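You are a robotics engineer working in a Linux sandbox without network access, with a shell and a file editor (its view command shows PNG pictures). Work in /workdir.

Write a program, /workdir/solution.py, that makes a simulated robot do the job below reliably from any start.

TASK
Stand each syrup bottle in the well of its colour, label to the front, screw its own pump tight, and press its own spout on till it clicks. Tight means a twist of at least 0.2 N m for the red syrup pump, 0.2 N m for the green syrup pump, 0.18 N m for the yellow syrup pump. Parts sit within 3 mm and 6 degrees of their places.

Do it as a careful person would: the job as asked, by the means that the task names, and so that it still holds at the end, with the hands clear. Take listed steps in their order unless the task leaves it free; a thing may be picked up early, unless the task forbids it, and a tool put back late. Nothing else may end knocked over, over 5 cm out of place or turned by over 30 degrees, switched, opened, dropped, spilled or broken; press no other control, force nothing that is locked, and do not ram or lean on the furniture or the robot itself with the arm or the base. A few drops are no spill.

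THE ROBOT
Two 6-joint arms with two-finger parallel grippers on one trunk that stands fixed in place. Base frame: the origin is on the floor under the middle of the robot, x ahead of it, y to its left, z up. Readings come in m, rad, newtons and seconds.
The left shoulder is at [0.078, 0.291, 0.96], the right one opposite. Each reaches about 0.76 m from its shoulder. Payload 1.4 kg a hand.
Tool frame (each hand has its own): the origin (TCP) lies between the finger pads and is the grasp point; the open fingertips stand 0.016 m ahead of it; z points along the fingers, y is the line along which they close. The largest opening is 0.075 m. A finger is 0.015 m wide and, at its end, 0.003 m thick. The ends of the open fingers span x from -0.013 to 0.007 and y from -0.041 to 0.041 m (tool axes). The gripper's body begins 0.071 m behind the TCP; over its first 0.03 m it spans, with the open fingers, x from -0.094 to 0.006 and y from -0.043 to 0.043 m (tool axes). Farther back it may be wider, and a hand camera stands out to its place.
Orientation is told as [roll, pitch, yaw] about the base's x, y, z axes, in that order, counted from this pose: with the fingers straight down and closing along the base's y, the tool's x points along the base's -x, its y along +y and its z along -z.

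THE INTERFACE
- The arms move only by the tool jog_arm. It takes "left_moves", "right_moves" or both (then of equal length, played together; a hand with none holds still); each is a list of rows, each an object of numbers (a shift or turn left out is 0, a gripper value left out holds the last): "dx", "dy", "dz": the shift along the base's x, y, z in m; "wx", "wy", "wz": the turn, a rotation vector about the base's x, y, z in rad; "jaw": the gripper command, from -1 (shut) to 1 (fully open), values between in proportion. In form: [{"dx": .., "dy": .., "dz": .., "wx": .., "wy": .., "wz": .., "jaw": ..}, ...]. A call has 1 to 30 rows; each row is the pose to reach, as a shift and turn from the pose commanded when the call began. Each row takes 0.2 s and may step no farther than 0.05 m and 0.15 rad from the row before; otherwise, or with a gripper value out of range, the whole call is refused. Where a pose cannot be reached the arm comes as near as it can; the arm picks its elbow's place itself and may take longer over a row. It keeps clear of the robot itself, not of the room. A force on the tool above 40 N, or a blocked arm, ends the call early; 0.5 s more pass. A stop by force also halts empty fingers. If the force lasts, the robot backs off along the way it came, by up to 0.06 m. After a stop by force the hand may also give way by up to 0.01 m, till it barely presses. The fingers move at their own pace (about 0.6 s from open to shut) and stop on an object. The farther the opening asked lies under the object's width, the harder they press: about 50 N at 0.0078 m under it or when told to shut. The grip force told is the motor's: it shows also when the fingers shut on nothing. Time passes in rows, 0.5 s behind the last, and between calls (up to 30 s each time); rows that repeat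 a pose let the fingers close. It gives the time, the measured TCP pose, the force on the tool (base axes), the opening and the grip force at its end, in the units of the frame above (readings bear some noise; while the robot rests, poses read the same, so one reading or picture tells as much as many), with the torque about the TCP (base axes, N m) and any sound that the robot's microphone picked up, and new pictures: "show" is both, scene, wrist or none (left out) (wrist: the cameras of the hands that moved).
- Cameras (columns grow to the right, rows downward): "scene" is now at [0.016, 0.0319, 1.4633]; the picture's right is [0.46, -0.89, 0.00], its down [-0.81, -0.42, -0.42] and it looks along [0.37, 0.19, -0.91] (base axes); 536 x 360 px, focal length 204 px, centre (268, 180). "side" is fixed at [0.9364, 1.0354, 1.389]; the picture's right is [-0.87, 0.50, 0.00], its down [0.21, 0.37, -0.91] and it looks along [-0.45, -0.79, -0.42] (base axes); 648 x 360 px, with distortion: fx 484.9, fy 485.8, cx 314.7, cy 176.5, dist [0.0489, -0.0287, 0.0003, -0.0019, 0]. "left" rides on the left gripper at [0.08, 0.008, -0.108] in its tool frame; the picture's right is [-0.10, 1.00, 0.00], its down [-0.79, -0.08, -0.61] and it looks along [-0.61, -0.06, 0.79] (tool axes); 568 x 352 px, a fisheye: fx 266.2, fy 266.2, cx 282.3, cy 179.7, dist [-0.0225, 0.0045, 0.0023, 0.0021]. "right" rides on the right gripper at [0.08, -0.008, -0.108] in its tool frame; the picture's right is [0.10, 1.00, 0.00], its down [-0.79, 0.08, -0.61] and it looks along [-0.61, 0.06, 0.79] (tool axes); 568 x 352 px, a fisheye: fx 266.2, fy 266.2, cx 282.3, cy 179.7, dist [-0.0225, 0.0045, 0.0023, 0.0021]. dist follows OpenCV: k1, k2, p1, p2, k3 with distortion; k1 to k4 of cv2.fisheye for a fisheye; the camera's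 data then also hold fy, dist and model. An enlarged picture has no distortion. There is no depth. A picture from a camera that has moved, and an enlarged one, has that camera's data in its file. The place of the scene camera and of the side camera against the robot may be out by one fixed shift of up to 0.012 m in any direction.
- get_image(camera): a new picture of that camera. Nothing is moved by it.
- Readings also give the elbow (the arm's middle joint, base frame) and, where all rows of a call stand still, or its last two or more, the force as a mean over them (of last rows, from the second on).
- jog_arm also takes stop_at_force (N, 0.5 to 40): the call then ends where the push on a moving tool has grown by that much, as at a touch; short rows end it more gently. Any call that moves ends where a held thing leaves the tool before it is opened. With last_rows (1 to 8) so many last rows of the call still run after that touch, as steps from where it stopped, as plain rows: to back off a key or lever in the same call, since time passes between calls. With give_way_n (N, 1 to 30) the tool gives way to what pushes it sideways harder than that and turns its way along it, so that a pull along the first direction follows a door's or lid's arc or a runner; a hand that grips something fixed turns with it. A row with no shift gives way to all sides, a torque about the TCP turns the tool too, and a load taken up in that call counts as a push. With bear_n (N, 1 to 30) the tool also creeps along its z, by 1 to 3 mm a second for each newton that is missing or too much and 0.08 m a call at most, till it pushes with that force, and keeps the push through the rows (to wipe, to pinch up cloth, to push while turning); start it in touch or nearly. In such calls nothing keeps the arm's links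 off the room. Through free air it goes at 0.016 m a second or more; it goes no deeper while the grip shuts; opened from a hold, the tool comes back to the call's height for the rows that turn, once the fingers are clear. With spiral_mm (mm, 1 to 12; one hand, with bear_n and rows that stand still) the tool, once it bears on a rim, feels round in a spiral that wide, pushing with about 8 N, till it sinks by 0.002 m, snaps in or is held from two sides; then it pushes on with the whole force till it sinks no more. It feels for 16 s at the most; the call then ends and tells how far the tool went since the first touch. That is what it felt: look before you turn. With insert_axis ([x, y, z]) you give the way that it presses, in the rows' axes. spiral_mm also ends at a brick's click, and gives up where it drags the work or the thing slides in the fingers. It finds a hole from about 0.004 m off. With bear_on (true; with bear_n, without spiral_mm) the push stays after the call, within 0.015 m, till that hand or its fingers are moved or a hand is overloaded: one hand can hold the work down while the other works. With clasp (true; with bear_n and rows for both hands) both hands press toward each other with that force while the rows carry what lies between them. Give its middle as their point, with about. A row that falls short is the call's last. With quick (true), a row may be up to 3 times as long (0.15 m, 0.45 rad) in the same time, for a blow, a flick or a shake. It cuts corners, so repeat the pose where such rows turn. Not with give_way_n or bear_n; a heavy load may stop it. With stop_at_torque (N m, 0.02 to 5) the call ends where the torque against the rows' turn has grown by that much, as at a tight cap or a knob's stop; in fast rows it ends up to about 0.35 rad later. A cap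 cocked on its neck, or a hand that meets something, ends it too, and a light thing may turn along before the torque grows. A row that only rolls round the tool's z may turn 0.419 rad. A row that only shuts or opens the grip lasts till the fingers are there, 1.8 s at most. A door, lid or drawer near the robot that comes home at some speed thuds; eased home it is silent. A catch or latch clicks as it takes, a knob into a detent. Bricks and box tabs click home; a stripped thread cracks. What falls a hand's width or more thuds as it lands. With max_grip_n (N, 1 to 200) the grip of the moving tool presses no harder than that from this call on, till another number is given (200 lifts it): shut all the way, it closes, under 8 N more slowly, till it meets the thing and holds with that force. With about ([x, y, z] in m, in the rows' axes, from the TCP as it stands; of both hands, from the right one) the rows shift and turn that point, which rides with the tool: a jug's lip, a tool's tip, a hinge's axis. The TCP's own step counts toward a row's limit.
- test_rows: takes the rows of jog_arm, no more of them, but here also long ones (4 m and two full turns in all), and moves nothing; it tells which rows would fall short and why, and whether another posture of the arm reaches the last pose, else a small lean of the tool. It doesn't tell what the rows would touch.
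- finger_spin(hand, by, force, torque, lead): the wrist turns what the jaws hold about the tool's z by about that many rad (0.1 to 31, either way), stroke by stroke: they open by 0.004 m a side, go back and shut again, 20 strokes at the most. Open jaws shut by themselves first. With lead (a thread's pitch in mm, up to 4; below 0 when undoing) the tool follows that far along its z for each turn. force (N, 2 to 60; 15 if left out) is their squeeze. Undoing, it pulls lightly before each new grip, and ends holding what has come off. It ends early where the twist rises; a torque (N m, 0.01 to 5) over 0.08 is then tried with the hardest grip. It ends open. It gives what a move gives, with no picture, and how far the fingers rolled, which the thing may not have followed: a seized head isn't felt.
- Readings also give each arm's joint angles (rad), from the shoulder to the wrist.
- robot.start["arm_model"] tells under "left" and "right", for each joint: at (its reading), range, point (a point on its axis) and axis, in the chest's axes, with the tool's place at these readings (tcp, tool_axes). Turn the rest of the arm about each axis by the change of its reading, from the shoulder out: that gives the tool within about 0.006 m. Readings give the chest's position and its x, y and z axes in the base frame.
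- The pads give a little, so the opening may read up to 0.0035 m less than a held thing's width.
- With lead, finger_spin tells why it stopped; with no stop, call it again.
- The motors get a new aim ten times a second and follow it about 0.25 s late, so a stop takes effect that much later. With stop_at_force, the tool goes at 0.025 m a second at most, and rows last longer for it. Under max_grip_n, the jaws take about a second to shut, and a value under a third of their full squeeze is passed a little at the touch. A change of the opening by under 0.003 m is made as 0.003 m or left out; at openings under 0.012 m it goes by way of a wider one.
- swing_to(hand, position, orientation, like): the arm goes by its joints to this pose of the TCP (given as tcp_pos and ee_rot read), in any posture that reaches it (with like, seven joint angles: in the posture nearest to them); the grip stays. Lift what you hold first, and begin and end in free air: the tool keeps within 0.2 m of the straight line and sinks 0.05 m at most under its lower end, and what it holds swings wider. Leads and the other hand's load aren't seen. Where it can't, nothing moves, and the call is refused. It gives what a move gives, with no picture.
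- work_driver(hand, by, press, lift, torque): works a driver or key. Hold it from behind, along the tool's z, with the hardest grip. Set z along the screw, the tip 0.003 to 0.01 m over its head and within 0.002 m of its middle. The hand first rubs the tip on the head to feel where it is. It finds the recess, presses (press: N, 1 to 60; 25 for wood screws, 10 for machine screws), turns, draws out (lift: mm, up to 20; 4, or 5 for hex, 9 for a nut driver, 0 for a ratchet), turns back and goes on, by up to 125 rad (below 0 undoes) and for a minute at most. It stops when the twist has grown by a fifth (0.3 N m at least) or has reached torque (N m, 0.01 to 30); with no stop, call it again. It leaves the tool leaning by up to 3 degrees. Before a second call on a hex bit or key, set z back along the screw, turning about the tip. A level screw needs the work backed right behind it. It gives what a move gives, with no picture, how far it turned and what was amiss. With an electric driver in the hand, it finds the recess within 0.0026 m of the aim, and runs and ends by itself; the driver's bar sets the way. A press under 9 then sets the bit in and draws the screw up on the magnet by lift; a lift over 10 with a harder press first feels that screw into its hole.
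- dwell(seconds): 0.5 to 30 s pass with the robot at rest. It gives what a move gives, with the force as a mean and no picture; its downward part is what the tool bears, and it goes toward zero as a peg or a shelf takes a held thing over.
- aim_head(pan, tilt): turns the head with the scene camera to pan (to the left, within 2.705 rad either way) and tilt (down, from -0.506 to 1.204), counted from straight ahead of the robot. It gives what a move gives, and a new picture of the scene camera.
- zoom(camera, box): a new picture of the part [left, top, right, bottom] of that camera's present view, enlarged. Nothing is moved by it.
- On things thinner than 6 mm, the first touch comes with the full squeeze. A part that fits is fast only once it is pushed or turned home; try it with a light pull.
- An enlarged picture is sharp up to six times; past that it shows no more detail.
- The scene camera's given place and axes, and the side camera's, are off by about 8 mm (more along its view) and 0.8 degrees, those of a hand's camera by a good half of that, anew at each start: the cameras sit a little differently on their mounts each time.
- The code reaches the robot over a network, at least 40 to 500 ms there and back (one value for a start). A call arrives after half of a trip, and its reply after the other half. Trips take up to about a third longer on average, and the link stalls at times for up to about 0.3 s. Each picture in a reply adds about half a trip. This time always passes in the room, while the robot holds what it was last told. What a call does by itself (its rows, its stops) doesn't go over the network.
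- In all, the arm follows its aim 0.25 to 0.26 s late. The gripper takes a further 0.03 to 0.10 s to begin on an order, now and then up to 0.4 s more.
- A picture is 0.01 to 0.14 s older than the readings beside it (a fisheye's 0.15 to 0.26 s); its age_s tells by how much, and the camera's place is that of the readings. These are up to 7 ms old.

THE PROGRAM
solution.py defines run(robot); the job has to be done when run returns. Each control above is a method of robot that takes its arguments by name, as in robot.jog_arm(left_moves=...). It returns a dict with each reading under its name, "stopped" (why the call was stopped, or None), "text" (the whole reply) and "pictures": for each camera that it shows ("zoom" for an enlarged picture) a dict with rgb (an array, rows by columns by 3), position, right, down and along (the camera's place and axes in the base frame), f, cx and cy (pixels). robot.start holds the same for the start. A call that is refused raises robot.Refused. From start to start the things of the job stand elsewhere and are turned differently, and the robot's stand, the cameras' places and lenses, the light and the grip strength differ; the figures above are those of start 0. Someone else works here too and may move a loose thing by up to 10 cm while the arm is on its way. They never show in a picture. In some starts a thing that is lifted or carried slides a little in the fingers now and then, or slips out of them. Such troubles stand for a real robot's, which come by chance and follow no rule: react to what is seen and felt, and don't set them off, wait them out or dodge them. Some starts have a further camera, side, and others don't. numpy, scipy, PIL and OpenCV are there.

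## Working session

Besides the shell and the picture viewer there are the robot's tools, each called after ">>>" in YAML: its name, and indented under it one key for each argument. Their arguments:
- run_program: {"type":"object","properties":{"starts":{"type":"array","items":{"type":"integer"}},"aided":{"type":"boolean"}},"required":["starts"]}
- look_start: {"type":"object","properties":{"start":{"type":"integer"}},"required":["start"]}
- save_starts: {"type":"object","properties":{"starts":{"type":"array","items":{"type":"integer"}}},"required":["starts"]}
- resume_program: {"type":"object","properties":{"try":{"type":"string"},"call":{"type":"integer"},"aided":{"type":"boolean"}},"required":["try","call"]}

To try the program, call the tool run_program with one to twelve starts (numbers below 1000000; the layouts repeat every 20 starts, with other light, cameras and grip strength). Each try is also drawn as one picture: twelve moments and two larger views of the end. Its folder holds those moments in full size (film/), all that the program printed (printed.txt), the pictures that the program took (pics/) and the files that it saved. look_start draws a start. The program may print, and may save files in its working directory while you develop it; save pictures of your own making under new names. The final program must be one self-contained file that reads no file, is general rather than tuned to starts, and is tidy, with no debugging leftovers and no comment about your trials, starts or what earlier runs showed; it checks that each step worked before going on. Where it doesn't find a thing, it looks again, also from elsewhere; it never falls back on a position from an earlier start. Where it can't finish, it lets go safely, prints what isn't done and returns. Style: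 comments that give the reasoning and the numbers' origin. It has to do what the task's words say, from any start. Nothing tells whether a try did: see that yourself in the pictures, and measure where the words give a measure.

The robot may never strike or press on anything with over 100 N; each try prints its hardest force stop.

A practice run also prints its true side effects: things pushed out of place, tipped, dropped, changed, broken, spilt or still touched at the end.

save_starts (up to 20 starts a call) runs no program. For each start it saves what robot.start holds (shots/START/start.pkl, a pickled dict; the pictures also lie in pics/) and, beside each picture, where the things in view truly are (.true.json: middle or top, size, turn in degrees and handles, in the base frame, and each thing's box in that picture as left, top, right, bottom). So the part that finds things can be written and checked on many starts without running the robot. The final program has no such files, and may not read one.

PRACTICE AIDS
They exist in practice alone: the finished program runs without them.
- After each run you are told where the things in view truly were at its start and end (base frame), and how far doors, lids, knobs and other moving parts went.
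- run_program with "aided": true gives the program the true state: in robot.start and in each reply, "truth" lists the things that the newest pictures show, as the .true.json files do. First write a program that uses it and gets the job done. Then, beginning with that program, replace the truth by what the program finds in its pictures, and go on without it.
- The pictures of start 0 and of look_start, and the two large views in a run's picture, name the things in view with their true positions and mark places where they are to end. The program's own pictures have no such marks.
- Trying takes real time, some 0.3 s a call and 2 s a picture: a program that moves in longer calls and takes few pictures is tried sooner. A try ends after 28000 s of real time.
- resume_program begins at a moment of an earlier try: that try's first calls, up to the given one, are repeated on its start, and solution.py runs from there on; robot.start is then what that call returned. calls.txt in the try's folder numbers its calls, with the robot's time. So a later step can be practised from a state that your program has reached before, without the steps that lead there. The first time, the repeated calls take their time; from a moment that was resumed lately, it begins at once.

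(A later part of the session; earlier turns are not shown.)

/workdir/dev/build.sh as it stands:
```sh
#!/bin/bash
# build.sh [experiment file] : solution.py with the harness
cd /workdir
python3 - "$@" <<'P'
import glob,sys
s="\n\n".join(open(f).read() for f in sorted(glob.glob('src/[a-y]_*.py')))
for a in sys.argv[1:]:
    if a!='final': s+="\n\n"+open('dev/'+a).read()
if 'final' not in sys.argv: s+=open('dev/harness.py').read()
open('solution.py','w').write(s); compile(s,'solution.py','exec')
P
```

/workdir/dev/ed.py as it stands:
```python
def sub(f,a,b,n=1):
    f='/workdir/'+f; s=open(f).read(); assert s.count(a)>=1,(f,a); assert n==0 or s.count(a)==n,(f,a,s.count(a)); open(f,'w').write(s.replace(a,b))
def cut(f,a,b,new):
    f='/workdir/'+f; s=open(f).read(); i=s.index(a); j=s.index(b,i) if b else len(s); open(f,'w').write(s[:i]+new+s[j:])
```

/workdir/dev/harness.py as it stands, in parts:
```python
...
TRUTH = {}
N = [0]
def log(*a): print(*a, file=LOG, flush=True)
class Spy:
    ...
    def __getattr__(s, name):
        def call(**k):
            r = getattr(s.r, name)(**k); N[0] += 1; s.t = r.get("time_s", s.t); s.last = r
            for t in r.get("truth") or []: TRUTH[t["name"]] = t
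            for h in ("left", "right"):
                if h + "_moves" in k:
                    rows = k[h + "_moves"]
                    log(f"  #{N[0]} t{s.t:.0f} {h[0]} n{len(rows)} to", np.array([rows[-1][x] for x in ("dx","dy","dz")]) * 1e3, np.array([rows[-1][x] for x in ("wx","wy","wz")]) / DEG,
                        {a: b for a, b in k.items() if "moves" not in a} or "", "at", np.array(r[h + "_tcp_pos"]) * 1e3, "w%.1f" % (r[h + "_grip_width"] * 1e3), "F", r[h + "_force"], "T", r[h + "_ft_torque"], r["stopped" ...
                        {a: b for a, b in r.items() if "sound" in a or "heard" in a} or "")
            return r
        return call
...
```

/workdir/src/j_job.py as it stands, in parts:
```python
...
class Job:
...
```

```bash
cd /workdir/dev; python3 t10.py 2>&1 | cut -c1-210
```

```text
0 r:L30 g:L20 y:L20 | r:R50[0,10](l25,80) g:R35[0,10](l25,80) y:R30[0,0](l25,80) | r:L30 g:L40 y:L40 | 1.8s
1 r:L30 g:L20 y:L20 | r:R40[0,5](l30,80) g:L30[10,0](l25,80) y:R30[0,5](l25,80) | r:L31 g:L22 y:L31 | 7.5s
2 r:L30 g:L20 y:L30 | r:R50[0,10](l30,80) g:R35[0,10](l30,80) y:R30[0,0](r30,80) | r:L40 g:L40 y:R40 | 1.7s
3 r:L30 g:L30 y:L30 | r:R40[0,10](l35,80) g:R30[0,5](l30,80) y:R25[0,0](r25,80) | r:L40 g:R30L30 y:R30R30 | 5.6s
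4 r:L30 g:L20 y:L30 | r:later g:L35[10,0](l30,80) y:R30[0,10](l35,80) r:R30[5,0]L35[10,0](l30,80) | r:L30 g:L40 y:R40 | 2.2s
5 r:L30 g:L30 y:L30 | r:R50[0,10](l35,80) g:R35[0,5](l30,80) y:R30[0,0](r30,80) | r:L40 g:R5L30 y:R40L30 | 5.9s
6 y:L30 g:L30 r:L30 | r:R35[0,5](l25,80) g:R30[0,5](l25,80) y:R30[0,5](r30,80) | y:R30 g:R30 r:L40 | 1.6s
7 y:L30 g:L30 r:L30 | r:R45[0,10](l25,80) g:R40[0,10](l25,80) y:R35[0,10](l30,80) | y:R40 g:R30L30 r:L30 | 3.4s
8 y:L30 g:L30L30 r:L30R30 | y:R40[0,10](l30,80) g:R30[0,5](l25,80) r:R35[0,0](l25,80) | y:R30L30 g:R40 r:R30 | 4.0s
9 r:L30 g:L20 y:L30 | r:R50[0,10](l25,80) g:R30[0,10](l25,80) y:R30[0,0](l25,80) | r:L30 g:L40 y:R30L30 | 3.5s
10 r:L20 g:L20 y:L30 | r:L45[10,0](l25,80) g:L30[10,0](l25,80) y:R30[0,10](l25,80) | r:L20 g:L30 y:L40 | 1.6s
11 y:L10 g:L30R40 r:L30R30 | y:R40[0,10](l25,80) g:R30[0,10](l25,80) r:R35[0,0](l25,80) | y:L40 g:L30L20 r:R30 | 4.5s
12 r:L30 g:L20 y:L30 | r:L45[10,0](l25,80) g:L30[10,0](l25,80) y:R30[0,10](l25,80) | r:L30 g:L30 y:L40 | 1.6s
13 r:L30 g:L20 y:L30 | r:R45[0,10](l35,80) g:R30[0,10](l30,80) y:R30[0,0](l25,80) | r:L40 g:L40 y:R30L30 | 3.3s
14 r:L10 g:L20 y:L30 | r:later g:L35[10,0](l25,80) y:R35[0,10](l30,80) r:R30[10,0]L35[10,0](l25,80) | r:L30 g:R30L30 y:L40 | 3.8s
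15 y:L20 g:L30L30 r:L30R30 | y:R40[0,10](l30,80) g:R30[0,5](l25,80) r:R30[5,0](l25,80) | y:R30L30 g:R30 r:R30 | 4.6s
16 r:L30 g:L20 y:L30 | r:R45[0,10](l30,80) g:R30[0,10](l30,80) y:R30[0,0](r30,80) | r:L40 g:L40 y:R40 | 3.3s
17 y:L20 g:L30L30 r:L30R30 | y:R45[0,10](l30,80) g:R30[0,10](l25,80) r:R30[5,0](l25,80) | y:R30L30 g:R40 r:R30 | 4.4s
18 r:L40 g:L20L30 y:L20 | r:R40[0,5](l40,80) g:R30[0,10](l30,80) y:R35[0,5](l25,80) | r:R20R40 g:R30L30 y:R30L30 | 8.7s
19 r:L30 g:L20 y:L30 | r:later g:R40[0,5](l35,80) y:R30[0,5](l30,80) r:R30[5,0]L45[10,0](l40,80) | r:L40 g:L41 y:R30L30 | 6.6s
```

```bash
cd /workdir/dev; cat > /tmp/e3.py <<'P'
import sys; sys.path.insert(0,'/workdir/dev')
from ed import *
sub('dev/harness.py','''            for t in r.get("truth") or []: TRUTH[t["name"]] = t
''','''            for t in r.get("truth") or []:
                old = TRUTH.get(t["name"]); TRUTH[t["name"]] = t
                if JOB and old:
                    busy = [x for a in JOB[0].hands.arms for x in (a.load, a.at) if x]
                    d = np.subtract(t["centre"], old["centre"])
                    if np.linalg.norm(d) > 0.004 and not any(x.kind in t["name"] and x.colour in t["name"] for x in busy if x.colour):
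                        log("MOVED", f"#{N[0]}", t["name"], d * 1e3, {k: v for k, v in t.items() if k not in ("name", "box")})
''')
sub('dev/harness.py','N = [0]\n','N = [0]\nJOB = []\n_jinit = Job.__init__\ndef jinit_(s, robot): _jinit(s, robot); JOB.append(s)\nJob.__init__ = jinit_\n')
P
python3 /tmp/e3.py; ./build.sh
```

```text
(no output)
```

>>> run_program:
  starts: [61,62,63,64,65,66,67,68,71,74,77,78]
  aided: true

```text
start 61: the simulator could not run this start; take another

start 62: the program ran to its end; ended at 1619 s after 780 calls; force stops 0; side effects: none; picture: runs/035_start62/film.png
truly, at the start (base frame, m): syrup stand middle [0.493, 0.066, 0.749], turned -119.0 degrees; red syrup bottle middle [0.478, 0.369, 0.794], turned -101.0 degrees; green syrup bottle middle [0.547, 0.274, 0.794], turned -101.0 degrees; yellow syrup bottle middle [0.38, 0.306, 0.794], turned -101.0 degrees; red syrup pump middle [0.568, -0.222, 0.807], turned -86.0 degrees; red pump spout middle [0.389, -0.152, 0.745], turned -86.0 degrees; green syrup pump middle [0.398, -0.236, 0.807], turned -86.0 degrees; green pump spout middle [0.474, -0.145, 0.745], turned -86.0 degrees; yellow syrup pump middle [0.483, -0.229, 0.807], turned -86.0 degrees; yellow pump spout middle [0.559, -0.139, 0.745], turned -86.0 degrees; syrup bottle tray middle [0.471, 0.329, 0.735], turned -101.0 degrees; syrup pump tray middle [0.48, -0.187, 0.781], turned -86.0 degrees
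truly, at the end (base frame, m): syrup stand middle [0.493, 0.066, 0.749], turned -119.0 degrees; red syrup bottle middle [0.535, 0.14, 0.799], turned -121.0 degrees; green syrup bottle middle [0.493, 0.065, 0.799], turned -120.0 degrees; yellow syrup bottle middle [0.451, -0.008, 0.799], turned -121.0 degrees; red syrup pump middle [0.535, 0.14, 0.818], turned -91.0 degrees; red pump spout middle [0.522, 0.148, 0.889], turned -121.0 degrees; green syrup pump middle [0.493, 0.065, 0.818], turned -60.0 degrees; green pump spout middle [0.48, 0.073, 0.889], turned -121.0 degrees; yellow syrup pump middle [0.451, -0.008, 0.818], turned -61.0 degrees; yellow pump spout middle [0.439, -0.001, 0.889], turned -119.0 degrees; syrup bottle tray middle [0.471, 0.329, 0.735], turned -101.0 degrees
All three bottles are done.

start 63: the program ran to its end; ended at 1786 s after 818 calls; force stops 0; side effects: none; picture: runs/035_start63/film.png
truly, at the start (base frame, m): syrup stand middle [0.48, 0.014, 0.749], turned -139.0 degrees; red syrup bottle middle [0.493, 0.319, 0.794], turned -87.0 degrees; green syrup bottle middle [0.582, 0.244, 0.794], turned -87.0 degrees; yellow syrup bottle middle [0.412, 0.235, 0.794], turned -87.0 degrees; red syrup pump middle [0.587, -0.269, 0.807], turned -94.0 degrees; red pump spout middle [0.42, -0.173, 0.745], turned -94.0 degrees; green syrup pump middle [0.417, -0.257, 0.807], turned -94.0 degrees; green pump spout middle [0.515, -0.196, 0.745], turned -77.0 degrees; yellow syrup pump middle [0.502, -0.263, 0.807], turned -94.0 degrees; yellow pump spout middle [0.59, -0.185, 0.745], turned -94.0 degrees; syrup pump tray middle [0.505, -0.221, 0.781], turned -94.0 degrees; syrup bottle tray middle [0.495,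 0.279, 0.735], turned -87.0 degrees
truly, at the end (base frame, m): syrup stand middle [0.48, 0.014, 0.749], turned -139.0 degrees; red syrup bottle middle [0.545, 0.069, 0.799], turned -141.0 degrees; green syrup bottle middle [0.48, 0.014, 0.799], turned -140.0 degrees; yellow syrup bottle middle [0.415, -0.041, 0.799], turned -140.0 degrees; red syrup pump middle [0.545, 0.069, 0.818], turned -98.0 degrees; red pump spout middle [0.535, 0.08, 0.889], turned -139.0 degrees; green syrup pump middle [0.48, 0.014, 0.818], turned -50.0 degrees; green pump spout middle [0.471, 0.025, 0.889], turned -140.0 degrees; yellow syrup pump middle [0.415, -0.041, 0.818], turned -51.0 degrees; yellow pump spout middle [0.405, -0.03, 0.889], turned -139.0 degrees; syrup bottle tray middle [0.495, 0.279, 0.736], turned -87.0 degrees
All three bottles are done.

start 64: the simulator could not run this start; take another

start 65: the program ran to its end; ended at 1812 s after 838 calls; force stops 0; side effects: none; picture: runs/035_start65/film.png
truly, at the start (base frame, m): syrup stand middle [0.504, 0.044, 0.749], turned -138.0 degrees; red syrup bottle middle [0.506, 0.338, 0.794], turned -93.0 degrees; green syrup bottle middle [0.587, 0.254, 0.794], turned -93.0 degrees; yellow syrup bottle middle [0.417, 0.262, 0.794], turned -93.0 degrees; red syrup pump middle [0.622, -0.225, 0.807], turned -89.0 degrees; red pump spout middle [0.448, -0.144, 0.745], turned -89.0 degrees; green syrup pump middle [0.452, -0.228, 0.807], turned -89.0 degrees; green pump spout middle [0.546, -0.147, 0.745], turned 170.0 degrees; yellow syrup pump middle [0.537, -0.226, 0.807], turned -89.0 degrees; yellow pump spout middle [0.618, -0.141, 0.745], turned -89.0 degrees; syrup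 pump tray middle [0.536, -0.184, 0.781], turned -89.0 degrees; syrup bottle tray middle [0.504, 0.298, 0.735], turned -93.0 degrees
truly, at the end (base frame, m): syrup stand middle [0.503, 0.044, 0.749], turned -138.0 degrees; red syrup bottle middle [0.567, 0.1, 0.799], turned -139.0 degrees; green syrup bottle middle [0.503, 0.044, 0.799], turned -141.0 degrees; yellow syrup bottle middle [0.44, -0.012, 0.799], turned -139.0 degrees; red syrup pump middle [0.567, 0.1, 0.818], turned -94.0 degrees; red pump spout middle [0.557, 0.111, 0.889], turned -137.0 degrees; green syrup pump middle [0.503, 0.044, 0.818], turned -51.0 degrees; green pump spout middle [0.548, -0.148, 0.745], turned 170.0 degrees; yellow syrup pump middle [0.44, -0.012, 0.818], turned -50.0 degrees; yellow pump spout middle [0.43, -0.001, 0.889], turned -139.0 degrees; syrup bottle tray middle [0.504, 0.298, 0.735], turned -93.0 degrees
the red bottle is not where it was
the red spout is not seen in the fingers
the red spout is not seen in the fingers
no arm can take the green spout to its place
no arm can take the green spout to its place
no arm can take the green spout to its place
no arm can take the green spout to its place
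no arm can take the green spout to its place
no arm can take the green spout to its place
no arm can take the green spout to its place
Not in place: the green spout

start 66: the program ran to its end; ended at 1969 s after 831 calls; force stops 0; side effects: none; picture: runs/035_start66/film.png
truly, at the start (base frame, m): syrup stand middle [0.441, 0.068, 0.749], turned -65.0 degrees; red syrup bottle middle [0.474, 0.365, 0.794], turned -88.0 degrees; green syrup bottle middle [0.563, 0.288, 0.794], turned -88.0 degrees; yellow syrup bottle middle [0.393, 0.281, 0.794], turned -88.0 degrees; red syrup pump middle [0.574, -0.229, 0.807], turned -86.0 degrees; red pump spout middle [0.397, -0.156, 0.745], turned -86.0 degrees; green syrup pump middle [0.405, -0.239, 0.807], turned -86.0 degrees; green pump spout middle [0.482, -0.15, 0.745], turned -86.0 degrees; yellow syrup pump middle [0.49, -0.234, 0.807], turned -86.0 degrees; yellow pump spout middle [0.567, -0.145, 0.745], turned -86.0 degrees; syrup bottle tray middle [0.476, 0.325, 0.735], turned -88.0 degrees; syrup pump tray middle [0.487, -0.192, 0.781], turned -86.0 degrees
truly, at the end (base frame, m): syrup stand middle [0.442, 0.068, 0.749], turned -65.0 degrees; red syrup bottle middle [0.406, 0.145, 0.799], turned -65.0 degrees; green syrup bottle middle [0.442, 0.068, 0.799], turned -67.0 degrees; yellow syrup bottle middle [0.478, -0.009, 0.799], turned -66.0 degrees; red syrup pump middle [0.406, 0.145, 0.818], turned -36.0 degrees; red pump spout middle [0.393, 0.138, 0.889], turned -61.0 degrees; green syrup pump middle [0.442, 0.068, 0.818], turned -52.0 degrees; green pump spout middle [0.429, 0.062, 0.889], turned -65.0 degrees; yellow syrup pump middle [0.478, -0.009, 0.818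], turned -53.0 degrees; yellow pump spout middle [0.465, -0.015, 0.889], turned -65.0 degrees; syrup bottle tray middle [0.476, 0.325, 0.736], turned -88.0 degrees; syrup pump tray middle [0.491, -0.193, 0.782], turned -86.0 degrees
the rack is not where it was
the stand is not where it was
the stand is not where it was
All three bottles are done.

start 67: the program ran to its end; ended at 1752 s after 830 calls; force stops 0; side effects: none; picture: runs/035_start67/film.png
truly, at the start (base frame, m): syrup stand middle [0.481, 0.117, 0.749], turned -67.0 degrees; red syrup bottle middle [0.479, 0.419, 0.794], turned -96.0 degrees; green syrup bottle middle [0.555, 0.331, 0.794], turned -96.0 degrees; yellow syrup bottle middle [0.386, 0.348, 0.794], turned -96.0 degrees; red syrup pump middle [0.577, -0.18, 0.807], turned -90.0 degrees; red pump spout middle [0.404, -0.097, 0.745], turned -90.0 degrees; green syrup pump middle [0.407, -0.181, 0.807], turned -90.0 degrees; green pump spout middle [0.494, -0.097, 0.745], turned 19.0 degrees; yellow syrup pump middle [0.492, -0.18, 0.807], turned -90.0 degrees; yellow pump spout middle [0.574, -0.096, 0.745], turned -90.0 degrees; syrup bottle tray middle [0.475, 0.379, 0.735], turned -96.0 degrees; syrup pump tray middle [0.492, -0.138, 0.781], turned -90.0 degrees
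truly, at the end (base frame, m): syrup stand middle [0.481, 0.117, 0.749], turned -67.0 degrees; red syrup bottle middle [0.447, 0.195, 0.799], turned -69.0 degrees; green syrup bottle middle [0.481, 0.117, 0.799], turned -69.0 degrees; yellow syrup bottle middle [0.515, 0.038, 0.799], turned -67.0 degrees; red syrup pump middle [0.447, 0.195, 0.818], turned -69.0 degrees; red pump spout middle [0.434, 0.189, 0.889], turned -67.0 degrees; green syrup pump middle [0.481, 0.117, 0.818], turned -38.0 degrees; green pump spout middle [0.468, 0.111, 0.889], turned -66.0 degrees; yellow syrup pump middle [0.515, 0.038, 0.818], turned -52.0 degrees; yellow pump spout middle [0.501, 0.032, 0.889], turned -67.0 degrees; syrup bottle tray middle [0.475, 0.379, 0.736], turned -96.0 degrees
All three bottles are done.

start 68: the program ran to its end; ended at 2220 s after 918 calls; force stops 0; side effects: none; picture: runs/035_start68/film.png
truly, at the start (base frame, m): syrup stand middle [0.446, 0.067, 0.749], turned 26.0 degrees; red syrup bottle middle [0.495, 0.362, 0.794], turned -85.0 degrees; green syrup bottle middle [0.586, 0.29, 0.794], turned -85.0 degrees; yellow syrup bottle middle [0.417, 0.275, 0.794], turned -85.0 degrees; red syrup pump middle [0.567, -0.211, 0.807], turned -88.0 degrees; red pump spout middle [0.392, -0.133, 0.745], turned -88.0 degrees; green syrup pump middle [0.397, -0.217, 0.807], turned -88.0 degrees; green pump spout middle [0.477, -0.13, 0.745], turned -88.0 degrees; yellow syrup pump middle [0.482, -0.214, 0.807], turned -88.0 degrees; yellow pump spout middle [0.562, -0.127, 0.745], turned -88.0 degrees; syrup bottle tray middle [0.498, 0.322, 0.735], turned -85.0 degrees; syrup pump tray middle [0.481, -0.172, 0.781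], turned -88.0 degrees
truly, at the end (base frame, m): syrup stand middle [0.446, 0.067, 0.749], turned 26.0 degrees; red syrup bottle middle [0.37, 0.03, 0.799], turned 25.0 degrees; green syrup bottle middle [0.446, 0.067, 0.799], turned 25.0 degrees; yellow syrup bottle middle [0.523, 0.104, 0.799], turned 25.0 degrees; red syrup pump middle [0.37, 0.03, 0.818], turned -50.0 degrees; red pump spout middle [0.376, 0.017, 0.889], turned 25.0 degrees; green syrup pump middle [0.446, 0.067, 0.818], turned -49.0 degrees; green pump spout middle [0.453, 0.054, 0.889], turned 26.0 degrees; yellow syrup pump middle [0.523, 0.104, 0.818], turned -110.0 degrees; yellow pump spout middle [0.529, 0.092, 0.889], turned 28.0 degrees; syrup bottle tray middle [0.498, 0.322, 0.736], turned -85.0 degrees
the stand is not where it was
the stand is not where it was
the stand is not where it was
All three bottles are done.

start 71: the simulator could not run this start; take another

start 74: the program ran to its end; ended at 1855 s after 863 calls; force stops 0; side effects: none; picture: runs/035_start74/film.png
truly, at the start (base frame, m): syrup stand middle [0.497, 0.172, 0.749], turned -100.0 degrees; red syrup bottle middle [0.475, 0.461, 0.794], turned -175.0 degrees; green syrup bottle middle [0.549, 0.389, 0.794], turned -86.0 degrees; yellow syrup bottle middle [0.379, 0.378, 0.794], turned -86.0 degrees; red syrup pump middle [0.584, -0.123, 0.807], turned -87.0 degrees; red pump spout middle [0.407, -0.048, 0.745], turned -87.0 degrees; green syrup pump middle [0.414, -0.132, 0.807], turned -87.0 degrees; green pump spout middle [0.499, -0.049, 0.745], turned 72.0 degrees; yellow syrup pump middle [0.499, -0.127, 0.807], turned -87.0 degrees; yellow pump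 spout middle [0.577, -0.039, 0.745], turned -87.0 degrees; syrup bottle tray middle [0.462, 0.424, 0.735], turned -86.0 degrees
truly, at the end (base frame, m): syrup stand middle [0.497, 0.172, 0.749], turned -100.0 degrees; red syrup bottle middle [0.511, 0.256, 0.799], turned -101.0 degrees; green syrup bottle middle [0.497, 0.172, 0.799], turned -102.0 degrees; yellow syrup bottle middle [0.482, 0.088, 0.799], turned -100.0 degrees; red syrup pump middle [0.511, 0.256, 0.818], turned -88.0 degrees; red pump spout middle [0.497, 0.259, 0.889], turned -99.0 degrees; green syrup pump middle [0.497, 0.172, 0.818], turned -73.0 degrees; green pump spout middle [0.482, 0.175, 0.889], turned -99.0 degrees; yellow syrup pump middle [0.482, 0.088, 0.818], turned -40.0 degrees; yellow pump spout middle [0.468, 0.09, 0.889], turned -100.0 degrees; syrup bottle tray middle [0.462, 0.424, 0.735], turned -86.0 degrees
no arm can take the red pump to its place
no arm can take the red pump to its place
the rack is not where it was
All three bottles are done.

start 77: the program ran to its end; ended at 1910 s after 821 calls; force stops 0; side effects: none; picture: runs/035_start77/film.png
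truly, at the start (base frame, m): syrup stand middle [0.435, 0.083, 0.749], turned 35.0 degrees; red syrup bottle middle [0.477, 0.369, 0.794], turned -93.0 degrees; green syrup bottle middle [0.558, 0.285, 0.794], turned -93.0 degrees; yellow syrup bottle middle [0.389, 0.293, 0.794], turned -93.0 degrees; red syrup pump middle [0.569, -0.188, 0.807], turned -75.0 degrees; red pump spout middle [0.38, -0.153, 0.745], turned -75.0 degrees; green syrup pump middle [0.405, -0.233, 0.807], turned -75.0 degrees; green pump spout middle [0.462, -0.13, 0.745], turned -75.0 degrees; yellow syrup pump middle [0.487, -0.211, 0.807], turned -75.0 degrees; yellow pump spout middle [0.544, -0.108, 0.745], turned -75.0 degrees; syrup bottle tray middle [0.475, 0.329, 0.735], turned -93.0 degrees; syrup pump tray middle [0.476, -0.17, 0.781], turned -75.0 degrees
truly, at the end (base frame, m): syrup stand middle [0.435, 0.083, 0.749], turned 35.0 degrees; red syrup bottle middle [0.365, 0.035, 0.799], turned 32.0 degrees; green syrup bottle middle [0.435, 0.084, 0.799], turned 34.0 degrees; yellow syrup bottle middle [0.506, 0.131, 0.799], turned 33.0 degrees; red syrup pump middle [0.365, 0.035, 0.818], turned -42.0 degrees; red pump spout middle [0.374, 0.023, 0.889], turned 34.0 degrees; green syrup pump middle [0.435, 0.084, 0.818], turned -58.0 degrees; green pump spout middle [0.444, 0.072, 0.889], turned 35.0 degrees; yellow syrup pump middle [0.506, 0.131, 0.818], turned 32.0 degrees; yellow pump spout middle [0.515, 0.12, 0.889], turned 37.0 degrees; syrup bottle tray middle [0.475, 0.329, 0.736], turned -93.0 degrees
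All three bottles are done.

start 78: the simulator could not run this start; take another
```

```bash
cd /workdir/runs; ls 035_start61 035_start64 2>&1 | head; for r in 035_start6[235678] 035_start7[47]; do echo == $r; grep -E "^(SAID|MOVED)" $r/log.txt | cut -c1-170 | head -12; done; cd ../dev; cat slides.py
```

```text
035_start61:
log.txt
pics
printed.txt
solution.py

035_start64:
log.txt
pics
printed.txt
== 035_start62
SAID All three bottles are done.
== 035_start63
MOVED #196 red syrup bottle [ 0.  0. -4.] {'centre': [0.544, 0.069, 0.799], 'size': [0.048, 0.048, 0.12], 'yaw': -141.0, 'tilt': 0, 'foot_top_z': [0.739, 0.859]}
MOVED #466 green syrup bottle [0. 1. 4.] {'centre': [0.48, 0.015, 0.803], 'size': [0.048, 0.048, 0.12], 'yaw': -140.0, 'tilt': 1, 'foot_top_z': [0.742, 0.863]}
SAID All three bottles are done.
== 035_start65
SAID the red bottle is not where it was
MOVED #414 green syrup bottle [ 2. -1.  4.] {'centre': [0.505, 0.043, 0.803], 'size': [0.048, 0.048, 0.12], 'yaw': -140.0, 'tilt': 1, 'foot_top_z': [0.742, 0.863]}
MOVED #415 green syrup bottle [-2.  1. -4.] {'centre': [0.503, 0.044, 0.799], 'size': [0.048, 0.048, 0.12], 'yaw': -139.0, 'tilt': 0, 'foot_top_z': [0.739, 0.859]}
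MOVED #427 green syrup bottle [-2.  1. -4.] {'centre': [0.503, 0.044, 0.799], 'size': [0.048, 0.048, 0.12], 'yaw': -139.0, 'tilt': 0, 'foot_top_z': [0.739, 0.859]}
SAID the red spout is not seen in the fingers
SAID the red spout is not seen in the fingers
SAID no arm can take the green spout to its place
SAID no arm can take the green spout to its place
SAID no arm can take the green spout to its place
SAID no arm can take the green spout to its place
SAID no arm can take the green spout to its place
SAID no arm can take the green spout to its place
== 035_start66
SAID the rack is not where it was
SAID the stand is not where it was
SAID the stand is not where it was
SAID All three bottles are done.
== 035_start67
SAID All three bottles are done.
== 035_start68
SAID the stand is not where it was
SAID the stand is not where it was
SAID the stand is not where it was
SAID All three bottles are done.
== 035_start74
SAID no arm can take the red pump to its place
SAID no arm can take the red pump to its place
SAID the rack is not where it was
MOVED #554 green pump spout [-7.  4.  0.] {'centre': [0.492, -0.045, 0.745], 'size': [0.028, 0.057, 0.022], 'yaw': 70.0, 'tilt': 0, 'foot_top_z': [0.734, 0.756]}
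MOVED #554 yellow pump spout [-7.  0.  0.] {'centre': [0.57, -0.039, 0.745], 'size': [0.028, 0.057, 0.022], 'yaw': -89.0, 'tilt': 0, 'foot_top_z': [0.734, 0.756]}
MOVED #554 syrup pump tray [-9.  4.  0.] {'centre': [0.488, -0.082, 0.781], 'size': [0.19, 0.27, 0.103], 'yaw': -89.0, 'tilt': 0, 'foot_top_z': [0.73, 0.833]}
SAID All three bottles are done.
== 035_start77
SAID All three bottles are done.
import re,glob,sys,numpy as np
for f in sorted(sum([glob.glob(f'/workdir/runs/{r}*/log.txt') for r in sys.argv[1:]],[])):
    print(f.split('/')[3]); n=0
    for l in open(f):
        m=re.search(r'(fit\d+ #\d+) check_load the (.*) f\d+ score (\S+) shown (\S+) m (\S+) d \[(.*?)\] \[(.*?)\]',l)
        if m:
            n+=1; d=np.array(m[6].split(),float); r=np.array(m[7].split(),float)
            if (np.linalg.norm(d)>1.6 or np.linalg.norm(r)>2.5 or float(m[3])<.6) and not ('bottle' in m[2] and float(m[3])<0.8): print('  ',m[1],m[2],m[3],m[4],m[5],d.round(1),r.round(1))
    print('  n',n)
```

View /workdir/runs/035_start65/film.png

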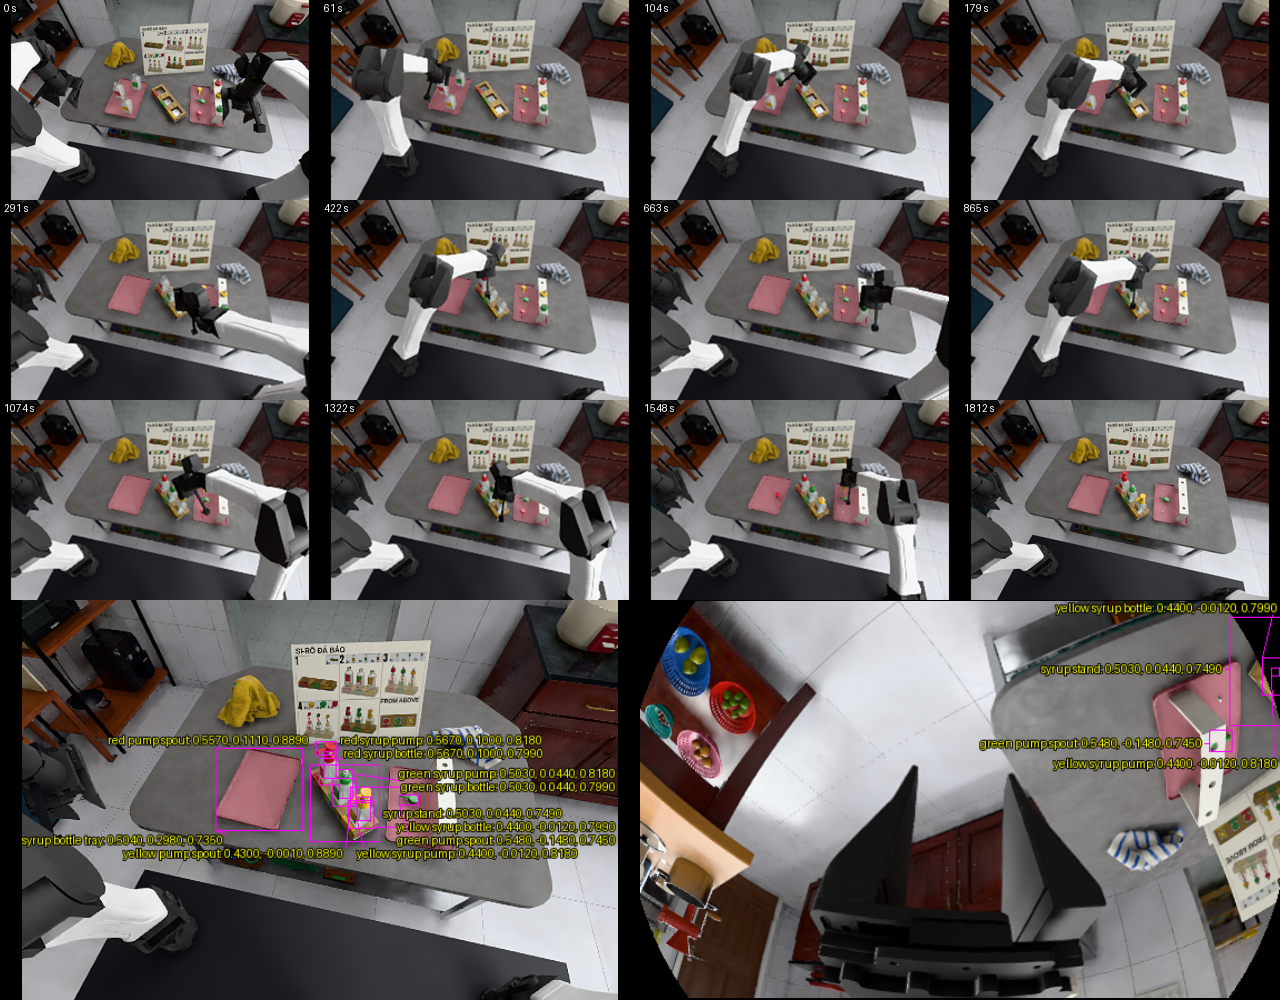

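```bash
cd /workdir/runs; for r in 035_start61 035_start64 035_start71 035_start78; do echo == $r; cat $r/printed.txt | head -5; ls $r/pics | wc -l; grep -E "^(STEP|SAID|MOVED)" $r/log.txt | cut -c1-150 | tail -4; tail -3 $r/log.txt | cut -c1-220; ls -la --time-style=full-iso $r | head -8; done; du -sh /workdir/runs; df -h /workdir | tail -1
```

```text
== 035_start61
494
STEP tighten #353 the green pump
STEP take #481 the yellow pump [ 453.85 -147.67  833.  ] right az 2 tilt 30
STEP into_hole #495 the yellow pump to the yellow bottle [358.6  137.86 853.  ] right az 41 tilt 29
STEP tighten #527 the yellow pump
  #594 t1203 l n3 to [0. 0. 0.] [0. 0. 0.]  at [339.5 147.2 869.8] w49.0 F [-0.8, 0.0, 0.3] T [-0.01, -0.03, 0.05]  
  #595 t1207 l n16 to [-1.7  -3.91  1.5 ] [ 1.2  -2.63 79.95]  at [336.  142.1 871.2] w49.0 F [-0.1, 1.1, -0.3] T [0.0, 0.02, 0.0]  
  fit423 #596 look the stand f412 score 0.96 shown 0.75 m 0.87 d [-0.17  0.05  0.69] [0.29 0.27 0.02] 0.49s
total 272
drwxr-xr-x  4 agent agent   4096 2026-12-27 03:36:08.628366346 +0000 .
drwxr-xr-x 67 agent agent   4096 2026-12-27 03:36:49.508368071 +0000 ..
drwxr-xr-x  2 agent agent  36864 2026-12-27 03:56:39.292418254 +0000 .link
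-rw-r--r--  1 agent agent 103214 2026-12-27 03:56:37.880418194 +0000 log.txt
drwxr-xr-x  2 agent agent  20480 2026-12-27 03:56:39.284250832 +0000 pics
-rw-r--r--  1 agent agent      0 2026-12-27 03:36:08.190424936 +0000 printed.txt
-rw-r--r--  1 agent agent  94875 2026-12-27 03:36:07.883323746 +0000 solution.py
== 035_start64
no arm can take the red pump to its place
no arm can take the red pump to its place
442
MOVED #468 yellow syrup bottle [-2.  1. -4.] {'centre': [0.513, 0.02, 0.799], 'size': [0.048, 0.048, 0.12], 'yaw': -93.0, 'tilt': 0, 'foot_top_z': [0.
MOVED #473 yellow syrup bottle [ 2. -1.  4.] {'centre': [0.515, 0.019, 0.803], 'size': [0.048, 0.048, 0.12], 'yaw': -94.0, 'tilt': 2, 'foot_top_z': [0
MOVED #474 yellow syrup bottle [-2.  1. -4.] {'centre': [0.513, 0.02, 0.799], 'size': [0.048, 0.048, 0.12], 'yaw': -93.0, 'tilt': 0, 'foot_top_z': [0.
STEP take #512 the red pump [ 556.22 -156.72  833.  ] right az 1 tilt 30
  fit393 #512 track the yellow spout f570 score 0.95 shown 1.00 m 0.83 d [ 1.69 -0.36 -2.29] [-0.04  0.02 -0.07] 0.20s
STEP take #512 the red pump [ 556.22 -156.72  833.  ] right az 1 tilt 30
  #513 t1176 r n21 to [287.9  342.8  -67.34] [ -2.33 -13.89  40.95]  at [ 526.4 -169.7  931.4] w48.8 F [-2.6, -1.2, -0.5] T [-0.01, -0.02, 0.01]  
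total 264
drwxr-xr-x  4 agent agent  4096 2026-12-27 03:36:51.588368158 +0000 .
drwxr-xr-x 67 agent agent  4096 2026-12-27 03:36:49.508368071 +0000 ..
drwxr-xr-x  2 agent agent 32768 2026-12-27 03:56:39.227418612 +0000 .link
-rw-r--r--  1 agent agent 95263 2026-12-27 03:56:38.070800604 +0000 log.txt
drwxr-xr-x  2 agent agent 20480 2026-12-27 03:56:39.226465171 +0000 pics
-rw-r--r--  1 agent agent    84 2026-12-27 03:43:43.608385537 +0000 printed.txt
-rw-r--r--  1 agent agent 94875 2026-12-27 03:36:48.581241326 +0000 solution.py
== 035_start71
the yellow bottle has caught on its well
the stand is not where it was
the yellow bottle finds nothing to stand on
the yellow bottle is not where it was
the yellow bottle is not where it was
462
STEP tighten #334 the green pump
STEP take #460 the red pump [ 531.19 -204.44  833.  ] right az -3 tilt 30
STEP into_hole #475 the red pump to the red bottle [302.29 130.45 853.  ] right az 44 tilt 30
STEP tighten #508 the red pump
  fit618 #510 first_look the stand f545 score 0.98 shown 0.99 m 0.83 d [-2.94 -0.51  0.7 ] [-0.02  0.63 -0.07] 0.83s
  #511 t1072 l n7 to [ 2.33 -2.3   1.85] [-0.44 -0.37  0.29]  at [264.9 127.9 960.2] w48.6 F [0.0, 0.7, -0.5] T [0.0, 0.03, 0.01]  
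  fit619 #512 look the stand f599 score 0.99 shown 0.98 m 0.84 d [-0.19  0.28  0.34] [-0.03 -0.01 -0.05] 0.70s
total 288
drwxr-xr-x  4 agent agent   4096 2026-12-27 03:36:52.692368205 +0000 .
drwxr-xr-x 67 agent agent   4096 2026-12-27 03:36:49.508368071 +0000 ..
drwxr-xr-x  2 agent agent  32768 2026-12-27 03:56:39.368418257 +0000 .link
-rw-r--r--  1 agent agent 120472 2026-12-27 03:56:38.044418201 +0000 log.txt
drwxr-xr-x  2 agent agent  20480 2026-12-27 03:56:39.366737631 +0000 pics
-rw-r--r--  1 agent agent    267 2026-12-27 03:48:18.084397114 +0000 printed.txt
-rw-r--r--  1 agent agent  94875 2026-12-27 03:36:49.545247265 +0000 solution.py
== 035_start78
the stand is not where it was
the green bottle does not stand on the floor of its well
the green bottle is not where it was
the green bottle is not where it was
the green bottle is not where it was
432
MOVED #424 red syrup bottle [-1.  2. -6.] {'centre': [0.556, 0.015, 0.799], 'size': [0.048, 0.048, 0.12], 'yaw': 148.0, 'tilt': 0, 'foot_top_z': [0.73
STEP take #465 the yellow pump [ 483.34 -236.82  833.  ] right az -3 tilt 30
STEP into_hole #480 the yellow pump to the yellow bottle [395.22  85.95 853.  ] right az 58 tilt 30
SAID the yellow bottle is not where it was
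  fit566 #489 seek the stand f606 score 0.77 shown 1.00 m 0.73 d [-2.02 12.9   1.95] [-0.1  -0.66  1.99] 0.66s
  fit567 #489 seek the stand f606 score 0.00 shown 1.00 m 0.40 d [ 0.77 -8.97 -3.48] [ 0.1   1.25 -0.82] 0.67s
  fit568 #489 seek the stand f574 score 0.12 shown 1.00 m 0.24 d [-10.41   3.02  -0.96] [ 0.17 -0.15  2.82] 0.68s
total 284
drwxr-xr-x  4 agent agent   4096 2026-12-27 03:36:30.060367250 +0000 .
drwxr-xr-x 67 agent agent   4096 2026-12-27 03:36:49.508368071 +0000 ..
drwxr-xr-x  2 agent agent  32768 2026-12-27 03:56:25.016417652 +0000 .link
-rw-r--r--  1 agent agent 116414 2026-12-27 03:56:38.780418232 +0000 log.txt
drwxr-xr-x  2 agent agent  20480 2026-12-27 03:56:25.012070224 +0000 pics
-rw-r--r--  1 agent agent    303 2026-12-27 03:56:11.512417082 +0000 printed.txt
-rw-r--r--  1 agent agent  94875 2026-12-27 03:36:28.388713993 +0000 solution.py
5.4G	/workdir/runs
/dev/vda        252G  6.9G   75G   9% /
```

```bash
cd /workdir/dev; python3 slides.py 035 | cut -c1-150 | head -90
```

```text
035_start61
   fit192 #148 red pump 0.83 0.86 0.64 [ 0.1  0.1 13.6] [-1.   1.5  0. ]
   fit193 #148 red pump 0.82 0.85 0.66 [0.  0.  6.6] [-1.1  1.6  0. ]
   fit195 #148 red pump 0.81 0.85 0.66 [-0.1 -0.1 -7.3] [-0.9  1.4  0. ]
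  n 32
035_start62
   fit160 #151 red pump 0.09 0.94 0.45 [ 0.6  0.7 -1.2] [ 5.7 -8.6 -0. ]
   fit161 #151 red pump 0.09 0.85 0.45 [3.8 2.6 0.1] [ 2.6 -3.6  0. ]
   fit163 #151 red pump 0.00 0.79 0.47 [ 4.1  2.7 -1.1] [-1.1  1.8  0. ]
   fit249 #322 green pump 0.71 0.69 0.80 [-0.2 -0.  14.1] [-0.   0.1 -0. ]
   fit250 #322 green pump 0.70 0.70 0.82 [-0.2 -0.   7.1] [-0.   0.1 -0. ]
   fit252 #322 green pump 0.69 0.69 0.81 [-0.3 -0.  -6.9] [ 0.   0.1 -0. ]
   fit257 #325 green pump 0.71 0.69 0.81 [-0. -0. 14.] [ 0.1 -0.1  0. ]
   fit258 #325 green pump 0.70 0.70 0.82 [-0.1 -0.   7. ] [ 0.1 -0.1  0. ]
   fit260 #325 green pump 0.72 0.69 0.83 [-0.1 -0.1 -7. ] [ 0.1 -0.1  0. ]
   fit265 #328 green pump 0.71 0.71 0.81 [ 0. -0. 14.] [ 0.  -0.2  0. ]
   fit266 #328 green pump 0.67 0.69 0.83 [-0. -0.  7.] [ 0.  -0.2  0. ]
   fit268 #328 green pump 0.69 0.70 0.82 [-0.1 -0.  -7. ] [ 0.  -0.2  0. ]
   fit271 #330 green pump 0.69 0.69 0.74 [ 0.2  0.1 14. ] [ 0.1 -0.1 -0. ]
   fit272 #330 green pump 0.73 0.70 0.80 [-0.2  0.   7.2] [ 0.1 -0.3  0. ]
   fit274 #330 green pump 0.73 0.70 0.79 [-0.3  0.  -6.8] [ 0.1 -0.3  0. ]
   fit277 #331 green pump 0.70 0.70 0.78 [ 0.3 -0.  13.8] [-0.1  0.1  0. ]
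   fit278 #331 green pump 0.70 0.70 0.81 [ 0.2 -0.   6.8] [-0.1  0.1 -0. ]
   fit280 #331 green pump 0.69 0.69 0.80 [ 0.1 -0.  -7.1] [-0.1  0.1  0. ]
   fit283 #333 green pump 0.73 0.70 0.76 [ 2.   0.1 12.9] [-0.1  0.8 -0. ]
   fit284 #333 green pump 0.72 0.69 0.80 [0.4 0.1 6.9] [ 0.  -0.1 -0. ]
   fit286 #333 green pump 0.69 0.69 0.79 [ 0.1  0.1 -7. ] [ 0.1 -0.1 -0. ]
   fit289 #334 green pump 0.72 0.70 0.79 [ 0.2 -0.1 13.9] [-0.2  0.2  0. ]
   fit290 #334 green pump 0.71 0.70 0.82 [ 0.  -0.1  6.9] [-0.1  0.1  0. ]
   fit292 #334 green pump 0.68 0.69 0.81 [-0.1 -0.1 -7. ] [-0.1  0.   0. ]
   fit442 #677 red spout 0.73 0.73 0.75 [-0.4  0.4 14.2] [ 0.2  0.2 -0.3]
   fit443 #677 red spout 0.76 0.74 0.79 [-0.4  0.4  7.2] [ 0.2  0.2 -0.3]
   fit445 #677 red spout 0.74 0.73 0.78 [-0.5  0.5 -6.8] [ 0.2  0.2 -0.3]
   fit470 #712 green spout 0.59 0.72 0.66 [ 2.6 -1.4 17.4] [-1.  -1.7 -3.2]
   fit471 #712 green spout 0.58 0.72 0.68 [ 2.6 -1.4 10.4] [-1.  -1.7 -3.2]
   fit472 #712 green spout 0.58 0.72 0.70 [ 2.6 -1.4  3.4] [-1.  -1.7 -3.2]
   fit473 #712 green spout 0.61 0.72 0.71 [ 2.5 -1.3 -3.5] [-1.  -1.7 -3.2]
  n 40
035_start63
   fit162 #151 red pump 0.77 0.74 0.71 [ 0.7  0.5 13.6] [-0.7  1.1 -0. ]
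   fit163 #151 red pump 0.73 0.73 0.72 [0.6 0.4 6.7] [-0.8  1.1  0. ]
   fit165 #151 red pump 0.75 0.72 0.73 [ 0.5  0.4 -7.3] [-0.7  1.   0. ]
   fit168 #153 red pump 0.77 0.74 0.69 [ 0.1  0.  13.9] [-0.3  0.5  0. ]
   fit169 #153 red pump 0.76 0.72 0.74 [-0. -0.  7.] [-0.2  0.4 -0. ]
   fit171 #153 red pump 0.75 0.73 0.73 [-0.3 -0.2 -6.9] [-0.2  0.3  0. ]
  n 8
035_start64
   fit177 #148 green pump 0.77 0.82 0.70 [-0.2 -0.  13.9] [0.2 0.4 0. ]
   fit178 #148 green pump 0.69 0.83 0.51 [-2.1 -0.2  5.5] [ 0.2 -2.5  0. ]
   fit180 #148 green pump 0.76 0.82 0.75 [ 0.2 -0.  -6.9] [0.2 0.6 0. ]
   fit182 #150 green pump 0.72 0.81 0.69 [-0.5 -0.  13.8] [ 0.  -0.1 -0. ]
   fit183 #150 green pump 0.72 0.82 0.70 [-0.7 -0.   6.7] [ 0.  0. -0.]
   fit185 #150 green pump 0.73 0.81 0.72 [-0.2  0.  -7.1] [ 0. -0.  0.]
   fit190 #156 green pump 0.72 0.73 0.71 [ 0.2  0.  14.1] [-0.  -0.3 -0. ]
   fit191 #156 green pump 0.74 0.73 0.73 [ 0.2 -0.   7. ] [-0.  -0.4 -0. ]
   fit193 #156 green pump 0.71 0.73 0.75 [ 0.5  0.  -6.8] [-0.1 -0.3 -0. ]
   fit196 #158 green pump 0.71 0.73 0.68 [-0.5 -0.  13.8] [-0.  -0.4 -0. ]
   fit197 #158 green pump 0.74 0.73 0.71 [-0.5 -0.   6.7] [-0.1 -0.4 -0. ]
   fit199 #158 green pump 0.69 0.74 0.72 [-0.   0.  -7.1] [-0.1 -0.4 -0. ]
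   fit202 #160 green pump 0.72 0.73 0.67 [-0.4  0.  13.9] [ 0.2 -0.1  0. ]
   fit203 #160 green pump 0.70 0.73 0.70 [-0.3  0.   6.9] [ 0.1 -0.1  0. ]
   fit205 #160 green pump 0.72 0.73 0.73 [ 0.1  0.  -6.9] [0.1 0.1 0. ]
   fit212 #166 green pump 0.73 0.73 0.70 [-0.3 -0.  13.9] [-0.   0.1  0. ]
   fit213 #166 green pump 0.73 0.74 0.73 [-0.1 -0.   7. ] [-0.1  0.1  0. ]
   fit215 #166 green pump 0.74 0.74 0.74 [ 0.1 -0.  -6.9] [-0.1  0.2  0. ]
  n 24
035_start65
   fit379 #528 yellow pump 0.40 0.80 0.58 [ 2.5  0.2 12. ] [ 0.6 -8.8  0. ]
   fit380 #528 yellow pump 0.47 0.81 0.65 [2.  0.1 5.4] [ 0.4 -6.   0. ]
   fit382 #528 yellow pump 0.05 0.76 0.57 [ 1.9  0.2 -1.5] [-0.  0.  0.]
   fit459 #699 red spout 0.43 0.64 0.38 [ 3.1 -0.3  8.1] [0.  6.4 1.2]
   fit460 #699 red spout 0.50 0.68 0.42 [3. 0. 6.] [ 0.1 17.   0. ]
   fit461 #699 red spout 0.29 0.58 0.60 [ 0.2 -0.2 -0.1] [-0.  -0.   1.2]
   fit462 #699 red spout 0.38 0.63 0.34 [-2.7  0.2 -6.3] [ 0.2 16.4  0.1]
   fit464 #701 red spout 0.56 0.70 0.48 [ 5.5 -0.1 12.1] [ 0.1 16.6 -0. ]
   fit465 #701 red spout 0.46 0.69 0.46 [ 4.1 -0.   5.7] [ 0.1 16.5  0.1]
   fit466 #701 red spout 0.27 0.63 0.58 [ 0.2 -0.1 -0.2] [-0.  -0.6  1.3]
   fit467 #701 red spout 0.42 0.67 0.36 [-0.8 -0.  -6.6] [ 0.2 16.1  0.1]
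  n 12
035_start66
   fit391 #552 red pump 0.63 0.81 0.58 [ 0.6 -0.  13.3] [0.1 1.8 0. ]
   fit392 #552 red pump 0.70 0.81 0.71 [-1.1 -0.1  7.6] [ 0.1 -0.  -0. ]
   fit394 #552 red pump 0.67 0.80 0.74 [-1.  -0.1 -6.3] [ 0.2 -0.6 -0. ]
   fit521 #767 green spout 0.36 0.84 0.37 [-0.4  0.3  1.4] [-0.1 -1.3 -1.3]
   fit522 #767 green spout 0.09 0.72 0.26 [1.3 0.  2.6] [0.1 7.2 0.4]
   fit524 #767 green spout 0.62 0.66 0.75 [-1.3 -0.  -6.2] [-0.   0.8 -0.2]
   fit557 #807 red spout 0.47 0.79 0.38 [ 0.5 -0.5 11.2] [ 5.4  7.  -0. ]
   fit558 #807 red spout 0.48 0.79 0.39 [0.  0.  4.5] [ 5.7  7.1 -0.5]
   fit560 #807 red spout 0.69 0.74 0.72 [-0. -0. -7.] [-0.4 -0.3  0.3]
  n 12
```

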